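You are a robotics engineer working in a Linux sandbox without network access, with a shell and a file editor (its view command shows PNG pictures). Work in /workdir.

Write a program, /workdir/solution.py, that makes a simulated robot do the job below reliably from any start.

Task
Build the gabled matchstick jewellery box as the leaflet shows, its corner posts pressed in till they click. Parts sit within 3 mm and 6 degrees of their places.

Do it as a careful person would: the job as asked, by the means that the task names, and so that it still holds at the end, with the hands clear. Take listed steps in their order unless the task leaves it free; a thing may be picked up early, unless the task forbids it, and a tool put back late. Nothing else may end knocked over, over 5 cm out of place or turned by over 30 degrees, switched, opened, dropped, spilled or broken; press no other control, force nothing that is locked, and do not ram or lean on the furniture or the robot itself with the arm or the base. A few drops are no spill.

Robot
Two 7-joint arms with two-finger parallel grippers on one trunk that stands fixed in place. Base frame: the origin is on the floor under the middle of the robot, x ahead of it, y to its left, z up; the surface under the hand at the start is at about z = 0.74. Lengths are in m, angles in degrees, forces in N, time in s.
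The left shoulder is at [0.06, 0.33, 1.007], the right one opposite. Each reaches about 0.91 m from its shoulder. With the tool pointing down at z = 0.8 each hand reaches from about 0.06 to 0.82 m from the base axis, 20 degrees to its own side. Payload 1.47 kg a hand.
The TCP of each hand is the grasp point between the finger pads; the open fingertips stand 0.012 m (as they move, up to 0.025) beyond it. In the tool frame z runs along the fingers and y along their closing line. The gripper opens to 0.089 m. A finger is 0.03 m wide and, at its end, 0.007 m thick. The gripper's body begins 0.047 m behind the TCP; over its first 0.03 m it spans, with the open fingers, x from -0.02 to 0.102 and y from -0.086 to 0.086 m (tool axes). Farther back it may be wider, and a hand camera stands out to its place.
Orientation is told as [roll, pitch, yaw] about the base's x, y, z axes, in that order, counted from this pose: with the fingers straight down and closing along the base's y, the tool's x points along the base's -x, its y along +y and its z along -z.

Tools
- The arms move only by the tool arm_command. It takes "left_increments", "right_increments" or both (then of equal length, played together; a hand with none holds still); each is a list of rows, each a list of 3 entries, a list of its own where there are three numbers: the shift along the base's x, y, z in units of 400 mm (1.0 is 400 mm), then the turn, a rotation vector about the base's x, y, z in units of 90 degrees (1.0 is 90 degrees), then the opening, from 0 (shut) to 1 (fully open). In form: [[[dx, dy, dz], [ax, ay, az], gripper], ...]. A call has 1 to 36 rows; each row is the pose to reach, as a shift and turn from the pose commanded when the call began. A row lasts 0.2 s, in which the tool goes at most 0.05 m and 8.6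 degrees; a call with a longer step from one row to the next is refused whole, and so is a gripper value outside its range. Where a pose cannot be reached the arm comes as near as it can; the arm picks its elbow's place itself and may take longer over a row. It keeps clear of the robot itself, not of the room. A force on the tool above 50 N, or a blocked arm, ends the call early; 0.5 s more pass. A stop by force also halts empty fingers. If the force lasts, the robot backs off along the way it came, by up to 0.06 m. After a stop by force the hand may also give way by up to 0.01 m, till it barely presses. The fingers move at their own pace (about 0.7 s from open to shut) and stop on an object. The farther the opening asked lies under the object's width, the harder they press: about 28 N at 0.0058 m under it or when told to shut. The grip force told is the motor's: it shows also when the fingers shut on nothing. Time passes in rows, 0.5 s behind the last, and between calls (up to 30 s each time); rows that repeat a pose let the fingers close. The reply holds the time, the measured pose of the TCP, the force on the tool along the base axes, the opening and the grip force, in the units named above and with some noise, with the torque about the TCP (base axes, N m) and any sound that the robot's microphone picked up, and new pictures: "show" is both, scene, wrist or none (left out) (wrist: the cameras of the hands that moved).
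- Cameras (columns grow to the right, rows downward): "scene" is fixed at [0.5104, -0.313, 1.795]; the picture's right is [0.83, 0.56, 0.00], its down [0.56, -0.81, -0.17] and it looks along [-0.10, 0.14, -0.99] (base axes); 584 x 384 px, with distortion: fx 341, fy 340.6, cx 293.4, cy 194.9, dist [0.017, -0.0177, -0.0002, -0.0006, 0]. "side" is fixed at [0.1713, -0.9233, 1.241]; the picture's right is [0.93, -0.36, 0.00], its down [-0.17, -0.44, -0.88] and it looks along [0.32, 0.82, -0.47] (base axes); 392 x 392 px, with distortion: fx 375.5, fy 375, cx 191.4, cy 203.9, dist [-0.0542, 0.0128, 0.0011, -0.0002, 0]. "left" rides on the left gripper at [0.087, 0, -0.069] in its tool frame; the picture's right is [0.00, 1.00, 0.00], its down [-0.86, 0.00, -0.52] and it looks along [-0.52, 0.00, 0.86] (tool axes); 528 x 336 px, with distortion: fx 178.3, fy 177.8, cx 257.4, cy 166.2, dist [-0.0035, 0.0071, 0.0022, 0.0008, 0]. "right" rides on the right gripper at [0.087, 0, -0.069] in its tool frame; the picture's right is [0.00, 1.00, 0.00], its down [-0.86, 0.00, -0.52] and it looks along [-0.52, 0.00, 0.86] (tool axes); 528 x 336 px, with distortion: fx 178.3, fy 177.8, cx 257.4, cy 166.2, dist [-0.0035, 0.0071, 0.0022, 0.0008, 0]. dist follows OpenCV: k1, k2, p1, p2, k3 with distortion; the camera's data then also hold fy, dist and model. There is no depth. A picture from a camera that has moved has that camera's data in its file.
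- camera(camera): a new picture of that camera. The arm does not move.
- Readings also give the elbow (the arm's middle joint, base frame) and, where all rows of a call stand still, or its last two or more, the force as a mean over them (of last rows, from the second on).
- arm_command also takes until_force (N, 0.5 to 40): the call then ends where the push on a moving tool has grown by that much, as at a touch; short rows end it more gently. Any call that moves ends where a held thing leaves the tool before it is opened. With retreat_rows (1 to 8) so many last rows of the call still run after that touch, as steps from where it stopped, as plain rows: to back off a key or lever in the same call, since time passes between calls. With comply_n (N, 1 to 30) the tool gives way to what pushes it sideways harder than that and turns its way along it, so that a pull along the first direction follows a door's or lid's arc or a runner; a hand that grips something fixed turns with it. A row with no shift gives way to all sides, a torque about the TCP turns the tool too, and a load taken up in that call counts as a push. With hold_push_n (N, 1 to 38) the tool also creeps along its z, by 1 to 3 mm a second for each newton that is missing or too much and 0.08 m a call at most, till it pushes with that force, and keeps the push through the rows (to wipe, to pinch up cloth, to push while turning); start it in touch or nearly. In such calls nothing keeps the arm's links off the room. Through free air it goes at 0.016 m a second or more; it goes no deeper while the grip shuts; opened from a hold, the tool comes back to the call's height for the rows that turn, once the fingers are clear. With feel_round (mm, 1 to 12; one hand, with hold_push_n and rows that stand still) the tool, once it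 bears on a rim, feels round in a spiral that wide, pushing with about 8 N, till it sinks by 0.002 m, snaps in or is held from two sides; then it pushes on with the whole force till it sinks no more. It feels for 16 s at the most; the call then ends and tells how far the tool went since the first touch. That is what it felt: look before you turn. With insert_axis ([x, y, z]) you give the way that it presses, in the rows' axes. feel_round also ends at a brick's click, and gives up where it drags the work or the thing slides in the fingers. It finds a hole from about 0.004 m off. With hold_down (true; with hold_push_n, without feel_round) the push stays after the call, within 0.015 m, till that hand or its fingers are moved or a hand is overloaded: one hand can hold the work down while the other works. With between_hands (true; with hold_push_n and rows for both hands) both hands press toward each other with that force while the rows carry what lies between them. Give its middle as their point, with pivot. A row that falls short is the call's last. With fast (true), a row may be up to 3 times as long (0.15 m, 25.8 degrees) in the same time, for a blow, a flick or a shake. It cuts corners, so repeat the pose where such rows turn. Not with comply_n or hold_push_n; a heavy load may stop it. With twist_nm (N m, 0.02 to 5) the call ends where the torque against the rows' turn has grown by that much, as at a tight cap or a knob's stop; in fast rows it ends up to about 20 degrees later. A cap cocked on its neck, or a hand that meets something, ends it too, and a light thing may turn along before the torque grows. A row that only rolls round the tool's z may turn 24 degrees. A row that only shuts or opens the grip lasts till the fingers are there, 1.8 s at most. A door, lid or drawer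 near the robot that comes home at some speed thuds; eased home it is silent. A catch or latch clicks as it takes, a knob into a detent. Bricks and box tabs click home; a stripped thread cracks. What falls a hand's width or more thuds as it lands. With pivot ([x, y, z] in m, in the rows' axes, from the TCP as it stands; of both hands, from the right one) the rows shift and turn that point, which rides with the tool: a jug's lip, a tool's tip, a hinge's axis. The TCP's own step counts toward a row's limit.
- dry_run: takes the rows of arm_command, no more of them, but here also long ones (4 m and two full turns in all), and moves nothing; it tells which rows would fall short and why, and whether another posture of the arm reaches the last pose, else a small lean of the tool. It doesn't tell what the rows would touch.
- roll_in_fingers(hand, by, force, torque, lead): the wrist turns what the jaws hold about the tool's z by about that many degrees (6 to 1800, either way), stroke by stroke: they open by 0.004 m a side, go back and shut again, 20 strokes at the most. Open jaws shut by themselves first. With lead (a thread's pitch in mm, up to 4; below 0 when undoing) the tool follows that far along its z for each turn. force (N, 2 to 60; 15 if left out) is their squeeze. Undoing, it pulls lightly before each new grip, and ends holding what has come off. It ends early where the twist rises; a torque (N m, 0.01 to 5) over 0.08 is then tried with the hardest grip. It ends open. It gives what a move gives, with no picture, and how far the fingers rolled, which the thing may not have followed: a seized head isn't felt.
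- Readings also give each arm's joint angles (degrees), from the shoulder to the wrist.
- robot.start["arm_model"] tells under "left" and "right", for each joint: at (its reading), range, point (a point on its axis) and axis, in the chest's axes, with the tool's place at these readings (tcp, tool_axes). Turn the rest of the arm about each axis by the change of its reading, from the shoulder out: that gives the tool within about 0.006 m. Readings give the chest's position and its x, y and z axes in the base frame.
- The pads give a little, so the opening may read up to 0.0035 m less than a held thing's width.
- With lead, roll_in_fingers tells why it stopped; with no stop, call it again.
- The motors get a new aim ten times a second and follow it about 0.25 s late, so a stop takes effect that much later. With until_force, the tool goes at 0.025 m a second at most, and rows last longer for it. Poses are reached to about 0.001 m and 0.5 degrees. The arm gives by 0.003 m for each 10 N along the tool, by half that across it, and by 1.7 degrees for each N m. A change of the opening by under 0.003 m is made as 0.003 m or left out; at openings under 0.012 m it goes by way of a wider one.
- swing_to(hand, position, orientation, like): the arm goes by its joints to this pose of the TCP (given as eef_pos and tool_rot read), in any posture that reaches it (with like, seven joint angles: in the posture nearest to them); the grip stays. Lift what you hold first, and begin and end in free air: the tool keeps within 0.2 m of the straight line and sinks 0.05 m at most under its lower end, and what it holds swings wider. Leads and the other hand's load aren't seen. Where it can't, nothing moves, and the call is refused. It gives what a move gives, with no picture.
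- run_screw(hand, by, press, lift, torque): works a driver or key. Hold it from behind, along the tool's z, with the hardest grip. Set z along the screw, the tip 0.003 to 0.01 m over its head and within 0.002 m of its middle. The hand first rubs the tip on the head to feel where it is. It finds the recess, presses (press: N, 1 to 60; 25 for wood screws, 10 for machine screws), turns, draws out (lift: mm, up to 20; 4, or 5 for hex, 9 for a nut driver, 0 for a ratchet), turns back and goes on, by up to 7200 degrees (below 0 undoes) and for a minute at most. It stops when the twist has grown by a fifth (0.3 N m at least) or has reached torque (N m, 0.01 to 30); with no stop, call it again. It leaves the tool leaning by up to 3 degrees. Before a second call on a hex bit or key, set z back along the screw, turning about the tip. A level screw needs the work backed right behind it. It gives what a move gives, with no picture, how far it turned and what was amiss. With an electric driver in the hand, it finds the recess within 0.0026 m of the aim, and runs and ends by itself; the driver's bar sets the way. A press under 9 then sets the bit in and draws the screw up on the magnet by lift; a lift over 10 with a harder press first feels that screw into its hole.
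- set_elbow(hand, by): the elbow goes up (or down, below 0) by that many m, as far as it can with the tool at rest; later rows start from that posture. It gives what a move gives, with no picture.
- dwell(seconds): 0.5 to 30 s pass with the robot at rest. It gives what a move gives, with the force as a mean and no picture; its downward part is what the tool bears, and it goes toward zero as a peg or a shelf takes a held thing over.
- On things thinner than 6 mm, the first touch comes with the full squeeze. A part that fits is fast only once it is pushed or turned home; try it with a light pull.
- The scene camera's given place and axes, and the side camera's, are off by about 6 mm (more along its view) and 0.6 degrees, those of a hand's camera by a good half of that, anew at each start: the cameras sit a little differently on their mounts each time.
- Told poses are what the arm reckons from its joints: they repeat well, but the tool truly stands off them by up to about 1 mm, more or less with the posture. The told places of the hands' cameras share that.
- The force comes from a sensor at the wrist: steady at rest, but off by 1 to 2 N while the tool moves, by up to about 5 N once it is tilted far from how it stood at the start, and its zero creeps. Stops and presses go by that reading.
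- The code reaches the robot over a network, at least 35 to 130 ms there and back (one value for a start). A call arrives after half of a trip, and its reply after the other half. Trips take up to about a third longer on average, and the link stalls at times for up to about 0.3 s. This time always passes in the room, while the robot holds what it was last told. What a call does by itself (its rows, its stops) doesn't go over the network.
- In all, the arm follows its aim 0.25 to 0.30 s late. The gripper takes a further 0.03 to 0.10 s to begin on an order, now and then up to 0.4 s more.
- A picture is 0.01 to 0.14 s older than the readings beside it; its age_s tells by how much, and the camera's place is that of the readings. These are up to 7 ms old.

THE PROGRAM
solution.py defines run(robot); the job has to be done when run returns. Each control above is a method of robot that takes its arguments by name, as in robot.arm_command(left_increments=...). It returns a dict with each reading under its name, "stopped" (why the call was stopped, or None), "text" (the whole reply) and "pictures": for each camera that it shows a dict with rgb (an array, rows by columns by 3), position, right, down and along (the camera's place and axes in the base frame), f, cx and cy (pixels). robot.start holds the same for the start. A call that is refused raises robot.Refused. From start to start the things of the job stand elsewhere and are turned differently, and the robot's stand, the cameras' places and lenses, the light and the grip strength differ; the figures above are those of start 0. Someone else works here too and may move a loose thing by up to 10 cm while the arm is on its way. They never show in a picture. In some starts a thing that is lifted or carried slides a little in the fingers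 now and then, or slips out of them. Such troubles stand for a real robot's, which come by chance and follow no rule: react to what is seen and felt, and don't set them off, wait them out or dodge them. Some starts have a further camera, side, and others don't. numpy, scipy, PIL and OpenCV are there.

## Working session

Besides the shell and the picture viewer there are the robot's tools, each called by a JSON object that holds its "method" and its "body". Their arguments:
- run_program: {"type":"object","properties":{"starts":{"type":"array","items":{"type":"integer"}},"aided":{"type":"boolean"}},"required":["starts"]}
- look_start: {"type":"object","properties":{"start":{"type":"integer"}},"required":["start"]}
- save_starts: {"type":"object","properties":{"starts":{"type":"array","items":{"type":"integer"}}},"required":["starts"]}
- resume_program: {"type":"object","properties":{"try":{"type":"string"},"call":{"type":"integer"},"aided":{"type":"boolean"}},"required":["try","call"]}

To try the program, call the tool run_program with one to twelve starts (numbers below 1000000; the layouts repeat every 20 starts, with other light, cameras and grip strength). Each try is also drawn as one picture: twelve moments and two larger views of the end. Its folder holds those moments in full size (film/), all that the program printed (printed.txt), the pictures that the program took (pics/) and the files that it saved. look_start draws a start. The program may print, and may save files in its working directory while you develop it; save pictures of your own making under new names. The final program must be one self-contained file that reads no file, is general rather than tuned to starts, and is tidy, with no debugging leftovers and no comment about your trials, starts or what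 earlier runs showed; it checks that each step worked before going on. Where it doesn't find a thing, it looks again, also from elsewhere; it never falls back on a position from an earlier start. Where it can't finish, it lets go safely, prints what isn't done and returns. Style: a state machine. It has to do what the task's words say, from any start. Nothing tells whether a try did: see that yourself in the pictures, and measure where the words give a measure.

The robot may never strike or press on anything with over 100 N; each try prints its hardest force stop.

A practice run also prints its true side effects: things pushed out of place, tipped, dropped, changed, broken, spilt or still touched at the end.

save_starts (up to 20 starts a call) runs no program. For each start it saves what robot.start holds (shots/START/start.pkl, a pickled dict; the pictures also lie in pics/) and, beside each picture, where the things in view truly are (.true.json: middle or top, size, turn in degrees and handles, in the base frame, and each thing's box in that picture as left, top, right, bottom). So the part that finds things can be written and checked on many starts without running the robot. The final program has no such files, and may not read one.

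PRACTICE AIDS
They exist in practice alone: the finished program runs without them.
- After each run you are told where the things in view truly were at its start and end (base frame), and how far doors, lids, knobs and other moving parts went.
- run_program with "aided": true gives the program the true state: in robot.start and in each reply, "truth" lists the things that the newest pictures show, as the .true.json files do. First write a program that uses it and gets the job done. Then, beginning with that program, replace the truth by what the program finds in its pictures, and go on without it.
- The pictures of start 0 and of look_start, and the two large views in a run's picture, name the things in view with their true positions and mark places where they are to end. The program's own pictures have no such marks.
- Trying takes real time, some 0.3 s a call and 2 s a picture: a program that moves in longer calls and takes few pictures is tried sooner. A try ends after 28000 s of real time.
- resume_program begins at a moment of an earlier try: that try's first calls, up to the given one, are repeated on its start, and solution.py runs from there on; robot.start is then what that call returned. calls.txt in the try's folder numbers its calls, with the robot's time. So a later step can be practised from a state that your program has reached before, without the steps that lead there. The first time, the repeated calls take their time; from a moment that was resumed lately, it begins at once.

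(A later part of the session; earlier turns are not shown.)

```bash
cd /workdir && ls && wc -l src/*.py dev/*.py
```

```text
__pycache__
build.sh
dev
pics
rs.sh
runs
shots
solution.py
src
start0
v
    10 src/00_head.py
   153 src/10_geometry.py
    57 src/15_shape.py
   173 src/20_parts.py
   240 src/30_vision.py
   242 src/35_finding.py
   287 src/40_arm.py
    95 src/45_space.py
   232 src/47_grasp.py
    59 src/48_shove.py
   358 src/50_world.py
   454 src/60_builder.py
    50 dev/15_shape_new.py
    36 dev/bench_measure.py
    30 dev/calib5.py
    23 dev/cam.py
    53 dev/core.py
     2 dev/cwd.py
    49 dev/dimfit.py
    49 dev/drops.py
    18 dev/dry.py
    29 dev/exp1.py
    20 dev/exp10.py
    11 dev/exp2.py
    47 dev/exp3.py
    46 dev/exp4.py
    34 dev/exp5.py
    46 dev/exp6.py
    19 dev/exp7.py
    11 dev/exp8.py
    21 dev/exp9.py
    29 dev/kin.py
    47 dev/lib0.py
    58 dev/models.py
    14 dev/mont.py
     1 dev/notrace.py
     1 dev/only_posts.py
    24 dev/plan2.py
    38 dev/plantest.py
    32 dev/replay.py
     7 dev/show.py
    23 dev/sliptest.py
    45 dev/surv.py
    14 dev/t1.py
    17 dev/t2.py
   119 dev/trace.py
    12 dev/upgrade.py
    13 dev/util.py
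     9 dev/v5.py
  3457 total
```

```bash
cd /workdir && cat src/00_head.py src/10_geometry.py src/15_shape.py src/20_parts.py
```

```text
import functools
import itertools

import cv2
import numpy as np
from scipy import ndimage
from scipy.spatial import ConvexHull
from scipy.spatial.transform import Rotation


# --------------------------------------------------------------------------
# Poses and solids. Lengths are in mm, angles in degrees, poses are 4 x 4.
# --------------------------------------------------------------------------

EX, EY, EZ = np.eye(3)


def unit(v):
    return v / (np.linalg.norm(v, axis=-1, keepdims=True) + 1e-12)


def turn(vector):
    """Rotation matrix of a rotation vector in degrees."""
    return cv2.Rodrigues(np.radians(np.asarray(vector, float)))[0]


def turn_of(rotation):
    """Rotation vector in degrees of a rotation matrix."""
    return Rotation.from_matrix(rotation).as_rotvec(degrees=True)


def pose(position=(0, 0, 0), rotation=np.eye(3)):
    result = np.eye(4)
    result[:3, :3] = rotation
    result[:3, 3] = position
    return result


def placed(x=0.0, y=0.0, z=0.0, yaw=0.0):
    return pose((x, y, z), turn(EZ * yaw))


def inverse(frame):
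    return pose(-frame[:3, :3].T @ frame[:3, 3], frame[:3, :3].T)


def trued(frame):
    """The pose without the rounding errors that long chains of products leave in its axes."""
    axes = frame[:3, :3]
    return pose(frame[:3, 3], axes @ (1.5 * np.eye(3) - 0.5 * axes.T @ axes))


def carry(frame, points):
    return np.asarray(points, float) @ frame[:3, :3].T + frame[:3, 3]


def carry_all(frames, points):
    """The same points carried by each of many poses."""
    return points @ frames[:, :3, :3].transpose(0, 2, 1) + frames[:, None, :3, 3]


def raised(frame, height):
    return placed(z=height) @ frame


def twist(step):
    """Pose of a small step: three shifts and a rotation vector."""
    return pose(step[:3], turn(step[3:]))


def step_of(frame):
    return np.r_[frame[:3, 3], turn_of(frame[:3, :3])]


def gap(one, other):
    """Distance and angle between two poses."""
    step = step_of(inverse(one) @ other)
    return np.linalg.norm(step[:3]), np.linalg.norm(step[3:])


class Solid:
    """Convex solid between two polygons with the same number of corners."""

    def __init__(self, first, second, paint):
        first, second = np.array(first, float), np.array(second, float)
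        count = len(first)
        self.paint = paint
        self.corners = np.vstack([first, second])
        self.middle = self.corners.mean(0)
        self.radius = np.linalg.norm(self.corners - self.middle, axis=1).max()
        ring = np.arange(count)
        after = np.roll(ring, -1)
        self.faces = [ring, ring + count] + [np.array([a, b, b + count, a + count]) for a, b in zip(ring, after)]
        self.edges = np.vstack([np.c_[ring, after], np.c_[ring, after] + count, np.c_[ring, ring + count]])
        self.edge_faces = np.vstack([np.c_[ring * 0, ring + 2], np.c_[ring * 0 + 1, ring + 2],
                                     np.c_[np.roll(ring, 1) + 2, ring + 2]])
        normals = []
        for face in self.faces:
            loop = self.corners[face]
            normal = unit(np.cross(loop, np.roll(loop, -1, 0)).sum(0))
            normals.append(normal * np.sign(normal @ (loop.mean(0) - self.middle)))
        self.normals = np.array(normals)
        self.offsets = np.array([n @ self.corners[f[0]] for n, f in zip(self.normals, self.faces)])

    def moved(self, frame):
        corners = carry(frame, self.corners)
        return Solid(*np.split(corners, 2), self.paint)

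    def holds(self, points, margin=0.0):
        return (points @ self.normals.T - self.offsets).max(-1) <= margin

    def skin(self, spacing):
        """Points spread over the surface."""
        def between(one, other):
            count = int(np.ceil(np.linalg.norm(other - one, axis=-1).max() / spacing))
            return np.linspace(one, other, count + 1)

        first, second = np.split(self.corners, 2)
        rims = np.vstack([between(np.array([first[k - 1], second[k - 1]]), np.array([first[k], second[k]]))[1:]
                          for k in range(len(first))])
        sheets = [between(rims[:, 0], rims[:, 1])] + [between(rim, rim * 0 + rim.mean(0))[1:, ::2]
                                                      for rim in (rims[:, 0], rims[:, 1])]
        return np.vstack([sheet.reshape(-1, 3) for sheet in sheets])

    def tops(self, frame, xs, ys):
        """Heights of the solid over a grid, once it is carried by the frame; -inf beside it."""
        normals = self.normals @ frame[:3, :3].T
        offsets = self.offsets + normals @ frame[:3, 3]
        upward = np.where(np.abs(normals[:, 2]) < 1e-4, 1e-4, normals[:, 2])
        levels = np.array([(d - n[0] * xs[:, None] - n[1] * ys) / u for n, d, u in zip(normals, offsets, upward)])
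        top = levels[upward > 0].min(0)
        return np.where(top >= levels[upward < 0].max(0), top, -np.inf)


def prism(outline, axis, span, paint):
    """Outline in the two other axes, drawn out along one axis."""
    return Solid(*[np.insert(np.array(outline, float), axis, end, 1) for end in span], paint)


def box(xs, ys, zs, paint):
    """Box from three spans; a single number is a span about zero."""
    xs, ys, zs = [(-s, s) if np.isscalar(s) else s for s in (xs, ys, zs)]
    return prism([(xs[0], ys[0]), (xs[1], ys[0]), (xs[1], ys[1]), (xs[0], ys[1])], 2, zs, paint)


def cone(radii, zs, paint, at=(0, 0), sides=16):
    angles = np.arange(sides) * 2 * np.pi / sides
    rings = [np.c_[at[0] + r * np.cos(angles), at[1] + r * np.sin(angles), np.full(sides, z)]
             for r, z in zip(radii, zs)]
    return Solid(*rings, paint)


def repeated(solids, *yaws):
    """The solids, and copies of them turned about z."""
    return solids + [s.moved(placed(yaw=yaw)) for yaw in yaws for s in solids]


def mirrored(solids, axis):
    flip = np.eye(4)
    flip[axis, axis] = -1
    return solids + [s.moved(flip) for s in solids]




class Shape:
    """A rigid thing made of convex solids, and of lines printed on it."""

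    def __init__(self, solids, lines=(), spacing=4.0):
        self.solids = solids
        self.spacing = spacing
        self.corners = np.vstack([s.corners for s in solids])
        self.starts = np.cumsum([0] + [len(s.corners) for s in solids[:-1]])
        lines = np.array(lines, float).reshape(-1, 2, 3)
        self.edge_ends = np.vstack([s.corners[s.edges] for s in solids] + [lines])
        self.edge_normals = np.vstack([s.normals[s.edge_faces] for s in solids] + [np.tile(EZ, (len(lines), 2, 1))])
        self.edge_offsets = np.einsum("efk,ek->ef", self.edge_normals, self.edge_ends[:, 0])
        self.edge_line = np.arange(len(self.edge_ends)) >= len(self.edge_ends) - len(lines)
        self.edge_smooth = (np.prod(self.edge_normals, 1).sum(1) > 0.8) & ~self.edge_line
        self.low, self.high = self.corners.min(0), self.corners.max(0)
        self.middle = (self.low + self.high) / 2

    def skin(self):
        return np.vstack([s.skin(7) for s in self.solids])

    def core(self):
        points = np.vstack([s.middle + 0.8 * (s.skin(5) - s.middle) for s in self.solids])
        return points[np.random.default_rng(0).permutation(len(points))[:300]]

    def holds(self, points, margin=0.0):
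        """Which points lie in the thing or within the margin of it."""
        result = np.all((points > self.low - margin) & (points < self.high + margin), -1)
        result[result] = np.any([s.holds(points[result], margin) for s in self.solids], 0)
        return result


class Body:
    """A shape at a pose."""

    def __init__(self, shape, frame):
        self.shape, self.pose = shape, frame

    @property
    def middle(self):
        return carry(self.pose, self.shape.middle)

    @property
    def corners(self):
        return carry(self.pose, self.shape.corners)


# Paints, with their colours on faces that look up and on upright faces.
NOTHING, HAND, TABLE, GREEN, WOOD, BEECH, RED, BLUE, VELVET, WALNUT, DARK = range(11)
LIT = np.array([(160, 160, 162), (20, 20, 20), (215, 212, 208), (42, 100, 72), (225, 190, 135), (205, 150, 100),
                (160, 40, 30), (28, 55, 140), (125, 35, 45), (120, 78, 58), (45, 30, 15)], float)
SHADED = np.array([(160, 160, 162), (20, 20, 20), (150, 148, 145), (20, 55, 38), (125, 92, 50), (115, 70, 35),
                   (100, 22, 18), (15, 28, 85), (70, 15, 22), (48, 26, 14), (45, 30, 15)], float)
GRID_LINE = np.array([30, 45, 40], np.float32)


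# --------------------------------------------------------------------------
# The kit. Each part is drawn as it sits in the box, with y along the box.
# --------------------------------------------------------------------------

class Kind(Shape):
    """A sort of part.

    likes:   rotation vectors that, about its middle, leave it the same
    rests:   rotation vectors that lay it as it can lie, the usual way first
    pinches: where the fingers can take it: closing axis, the solid they press on, a point to aim at
    stroke:  how far it goes straight down into its seat
    """

    def __init__(self, name, solids, likes=(), rests=(), pinches=(), stroke=0.0, rack=None):
        super().__init__(solids, spacing=3.0)
        self.name, self.pinches, self.stroke, self.rack = name, pinches, stroke, rack
        self.likes = np.array([pose(self.middle - turn(v) @ self.middle, turn(v)) for v in [(0, 0, 0), *likes]])
        self.rests = [turn(v) for v in [(0, 0, 0), *rests]]


class Part(Body):
    def __init__(self, kind, frame):
        super().__init__(kind, frame)
        self.kind = kind
        self.vague = False
        self.seat = None

    @property
    def flat(self):
        """Whether it lies level, the usual way up."""
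        return (self.pose @ self.kind.likes)[:, 2, 2].max() > 0.998


def rack(length, slot, width, height):
    return Shape(repeated([box(length + 5, (slot, width), (0, height), BEECH),
                           box((length + 0.7, length + 5), slot, (0, height), BEECH)], 180))


def base_kind():
    body = (-16, 0)
    ends = [box(58.7, (85.2, 96.1), body, WOOD), box(37.3, (74.8, 85.2), body, WOOD),
            box(25.5, (64.6, 74.8), body, WOOD), box(25.5, (22.4, 29.3), body, WOOD),
            box(60.3, (96.1, 97.7), (-3.5, -0.4), RED), box(60.3, (96.1, 97.7), (-16, -3.5), WOOD),
            box(58.7, (74.8, 85.2), (-16, -9.5), DARK), box(36.4, (98.3, 110.3), (-16, -7), BEECH)]
    sides = [box((25.5, 58.7), 74.8, body, WOOD), *mirrored([box((47.7, 58.7), (74.8, 85.2), body, WOOD)], 1),
             box((58.7, 60.3), 96.1, (-3.5, -0.4), RED), box((58.7, 60.3), 96.1, (-16, -3.5), WOOD),
             box((60.7, 72.6), 58.8, (-16, -7), BEECH)]
    return Kind("base", repeated(ends + sides, 180) + [box(25.5, 64.6, (-16, -10), WOOD)], likes=[EZ * 180])


def post_kind():
    corner = (3.25, 8.9)
    solids = repeated([box(corner, corner, (0, 71.3), WOOD), box(corner, corner, (71.3, 74.2), RED)], 90, 180, 270)
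    solids += [box(5, 5, (0, 73.4), WALNUT), box(5, 5, (73.4, 74.4), BEECH), box(4.85, 4.85, (-7.8, 0), WALNUT),
               Solid(*[[(s, s, z), (-s, s, z), (-s, -s, z), (s, -s, z)] for s, z in ((4.85, -7.8), (3.7, -9))], WALNUT)]
    return Kind("post", solids, likes=[EZ * 90, EZ * 180, EZ * 270], rests=[EX * 90],
                pinches=[(0, box(9, 9, (0, 72), WOOD), (0, 0, 52))], stroke=9,
                rack=Shape([box(14.3, 26, (-10, 0), BEECH)]))


def wall_kind(name, length):
    solids = [box(length, 2.5, zs, paint) for zs, paint in (((0, 3), RED), ((3, 71.6), WOOD), ((71.6, 74.6), RED))]
    face, whole = box(length, 2.5, (3, 72), WOOD), box(length, 2.5, (0, 74.6), WOOD)
    pinches = [(1, face, (x * length, 0, 58)) for x in (0, 0.3, 0.6)] + [(2, whole, (0, 0, 37))]
    pinches += [(2, whole, (35, 0, 37))] if length > 40 else [(0, whole, (0, 0, z)) for z in (37, 54)]
    return Kind(name, solids, likes=[EX * 180, EY * 180, EZ * 180], rests=[EX * 90], pinches=pinches, stroke=75,
                rack=rack(length, 3.2, 9.3, 11.7))


def dish_kind():
    solids = [box(22.7, 14.7, (0, 1), WOOD), box(22.7, 14.7, (1, 8.2), BLUE)]
    for zs, paint in (((0, 20.6), WOOD), ((20.6, 23.5), BLUE)):
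        solids += repeated([box((22.7, 24.9), 16.9, zs, paint), box(22.7, (14.7, 16.9), zs, paint)], 180)
    body = box(25, 17, (0, 23), WOOD)
    return Kind("dish", solids, likes=[EZ * 180], rests=[EX * 90, EY * 90, EX * 180],
                pinches=[(0, body, (0, 0, 16)), (1, body, (0, 0, 16))], stroke=10)


def cushion_kind():
    body = box(25, 22, (0, 19.8), WALNUT)
    return Kind("cushion", [body, box(22.5, 19.5, (19.8, 22.4), VELVET)], likes=[EZ * 180],
                rests=[EX * 90, EY * 90, EX * 180], pinches=[(0, body, (0, 0, 16)), (1, body, (0, 0, 16))], stroke=10)


def lid_kind():
    handle = box(7, 27.5, (5, 32.7), BEECH)
    halves = [box((64, 65.7), 98.3, (0, 10), WOOD), box((65.7, 67.9), 98.3, (0, 8), WOOD),
              box((65.7, 67.9), 98.3, (8, 10.9), RED),
              box(30, (64.8, 68.7), (5, 12.5), BEECH), box(30, (79.1, 83), (5, 12.5), BEECH)]
    return Kind("lid", [box(64, 98.3, (0, 5), WOOD), box(39.2, 70.2, (-4, 0), WOOD), handle] + repeated(halves, 180),
                likes=[EZ * 180], rests=[EY * 155], stroke=4,
                pinches=[(0, handle, (0, 0, 20)), (2, box((62, 68), 60, (0, 10.5), WOOD), (64, 0, 5.2))])


def gable_kind():
    fan = (1.9, 4.6)
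    backing = [(-56.2, 0), (56.2, 0), (56.2, 2.8), (0, 42.3), (-56.2, 2.8)]
    solids = [prism([(-63.4, 0), (63.4, 0), (63.4, 6.5), (0, 50.8), (-63.4, 6.5)], 1, fan, WOOD),
              prism(backing, 1, (-4.6, 1.9), WOOD),
              *mirrored([prism([(63.4, 6.5), (63.4, 9), (0, 53.3), (0, 50.8)], 1, fan, RED)], 0)]
    pinches = [(1, prism(backing, 1, (-4.7, 4.7), WOOD), (x, 0, 28 - abs(x) / 3)) for x in (0, 30, -30)]
    return Kind("gable", solids, rests=[EX * 90, EX * -90], stroke=7.5, rack=rack(63.4, 5.2, 11.3, 8.9),
                pinches=pinches + [(2, box(8, 4.7, (0, 53), WOOD), (0, 0, 26.5))])


def roof_kind():
    dormer = prism([(18.6, 4.9), (6.7, 21.5), (-19.5, 4.9)], 1, (-11.9, 11.9), WOOD)
    solids = [box(32.8, 74.3, (0, 4.9), WOOD), dormer, box((4.2, 7.7), 11.9, (20, 22.2), RED),
              *mirrored([box((32.8, 36.1), 74.3, (0, 4.9), RED)], 0)]
    pinches = [(1, dormer, (3, 0, 12))] + [(0, box(36, 74, (0, 4.9), WOOD), (0, y, 2.5)) for y in (0, 45, -45)]
    return Kind("roof panel", solids, rests=[EX * 166, EX * -166], pinches=pinches, stroke=9)


def ridge_kind():
    def wing(inner, outer, lip, paint):
        outline = [(inner, 0), (outer, -lip), (outer, 3.4), (inner, 3.4)]
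        return prism([(x, 9.55 - 0.7 * x + rise) for x, rise in outline], 1, (-73.6, 73.6), paint)

    fin = box(3.5, 73.6, (8.8, 24.7), WOOD)
    halves = [wing(1.5, 9.8, 0, WOOD), wing(9.8, 11.8, 1, RED), cone((2.5, 2.5), (24.7, 34.7), BEECH, (0, 58))]
    pinches = [(0, fin, (0, y, 19)) for y in (0, 30)] + [(2, box(11, 40, (1.3, 24.7), WOOD), (0, 25, 13))]
    return Kind("ridge", [fin] + repeated(halves, 180), likes=[EZ * 180], rests=[EY * 107], pinches=pinches, stroke=6)


def finial_kind():
    outline = [(7.9, 0), (7.9, 10.6), (5.7, 14.3), (6.1, 16.9), (1, 23)]
    solids = [cone(*zip(*pair), RED) for pair in zip(outline, outline[1:])]
    return Kind("finial", solids, likes=[EZ * yaw for yaw in range(15, 360, 15)], rests=[EX * 90],
                pinches=[(1, box(2, 7.8, (1, 10.6), RED), (0, 0, 7)), (2, box(2, 2, (0, 23), RED), (0, 0, 11.5))],
                stroke=10)


BASE, POST, DISH, CUSHION, LID = base_kind(), post_kind(), dish_kind(), cushion_kind(), lid_kind()
LONG_WALL, END_WALL = wall_kind("long wall", 74.4), wall_kind("end wall", 36.9)
GABLE, ROOF, RIDGE, FINIAL = gable_kind(), roof_kind(), ridge_kind(), finial_kind()


class Seat:
    """The place of a part on the part that carries it."""

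    def __init__(self, kind, carrier, place):
        self.kind, self.carrier, self.place = kind, carrier, place

    @property
    def step(self):
        return next(number for number, seats in enumerate(LEAFLET) if self in seats)


def pair(kind, carrier, place):
    return [Seat(kind, carrier, placed(yaw=yaw) @ place) for yaw in (0, 180)]


LEAFLET = (pair(POST, BASE, placed(42.5, 80)) + pair(POST, BASE, placed(42.5, -80)),
           pair(DISH, BASE, placed(0, 47, -10)) + [Seat(CUSHION, BASE, placed(0, 0, -10))],
           pair(LONG_WALL, BASE, placed(42.5, 0, 0, 90)),
           pair(END_WALL, BASE, placed(0, 80)),
           [Seat(LID, BASE, placed(z=75))],
           pair(GABLE, LID, placed(0, 73.9, 5)),
           pair(ROOF, LID, pose((30.5, 0, 26.3), turn(EY * 35))),
           [Seat(RIDGE, LID, placed(z=44.9))],
           pair(FINIAL, RIDGE, placed(0, 58, 24.7)))

TABLE_HEIGHT, BOARD_HEIGHT = 740.0, 751.0
PLAIN_BOARD = Shape([box(160, 410, (-1, 0), GREEN), box(160, 410, (-11, -1), WOOD)], spacing=8.0)
BOARD = Shape(PLAIN_BOARD.solids, [[(x, -400, 0), (x, 400, 0)] for x in range(-150, 151, 20)]
              + [[(-150, y, 0), (150, y, 0)] for y in range(-400, 401, 20)], spacing=8.0)
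TABLE_TOP = Shape([box((-200, 600), 620, (-40, -11), TABLE)])
LEAFLET_SPACE = Shape([prism([(190, 0), (190, 20), (330, 260), (480, 260), (480, 0)], 1, (-400, 400), NOTHING)])
UNSEEN_SPACE = Shape([box(220, 480, (0, 100), NOTHING)])
```

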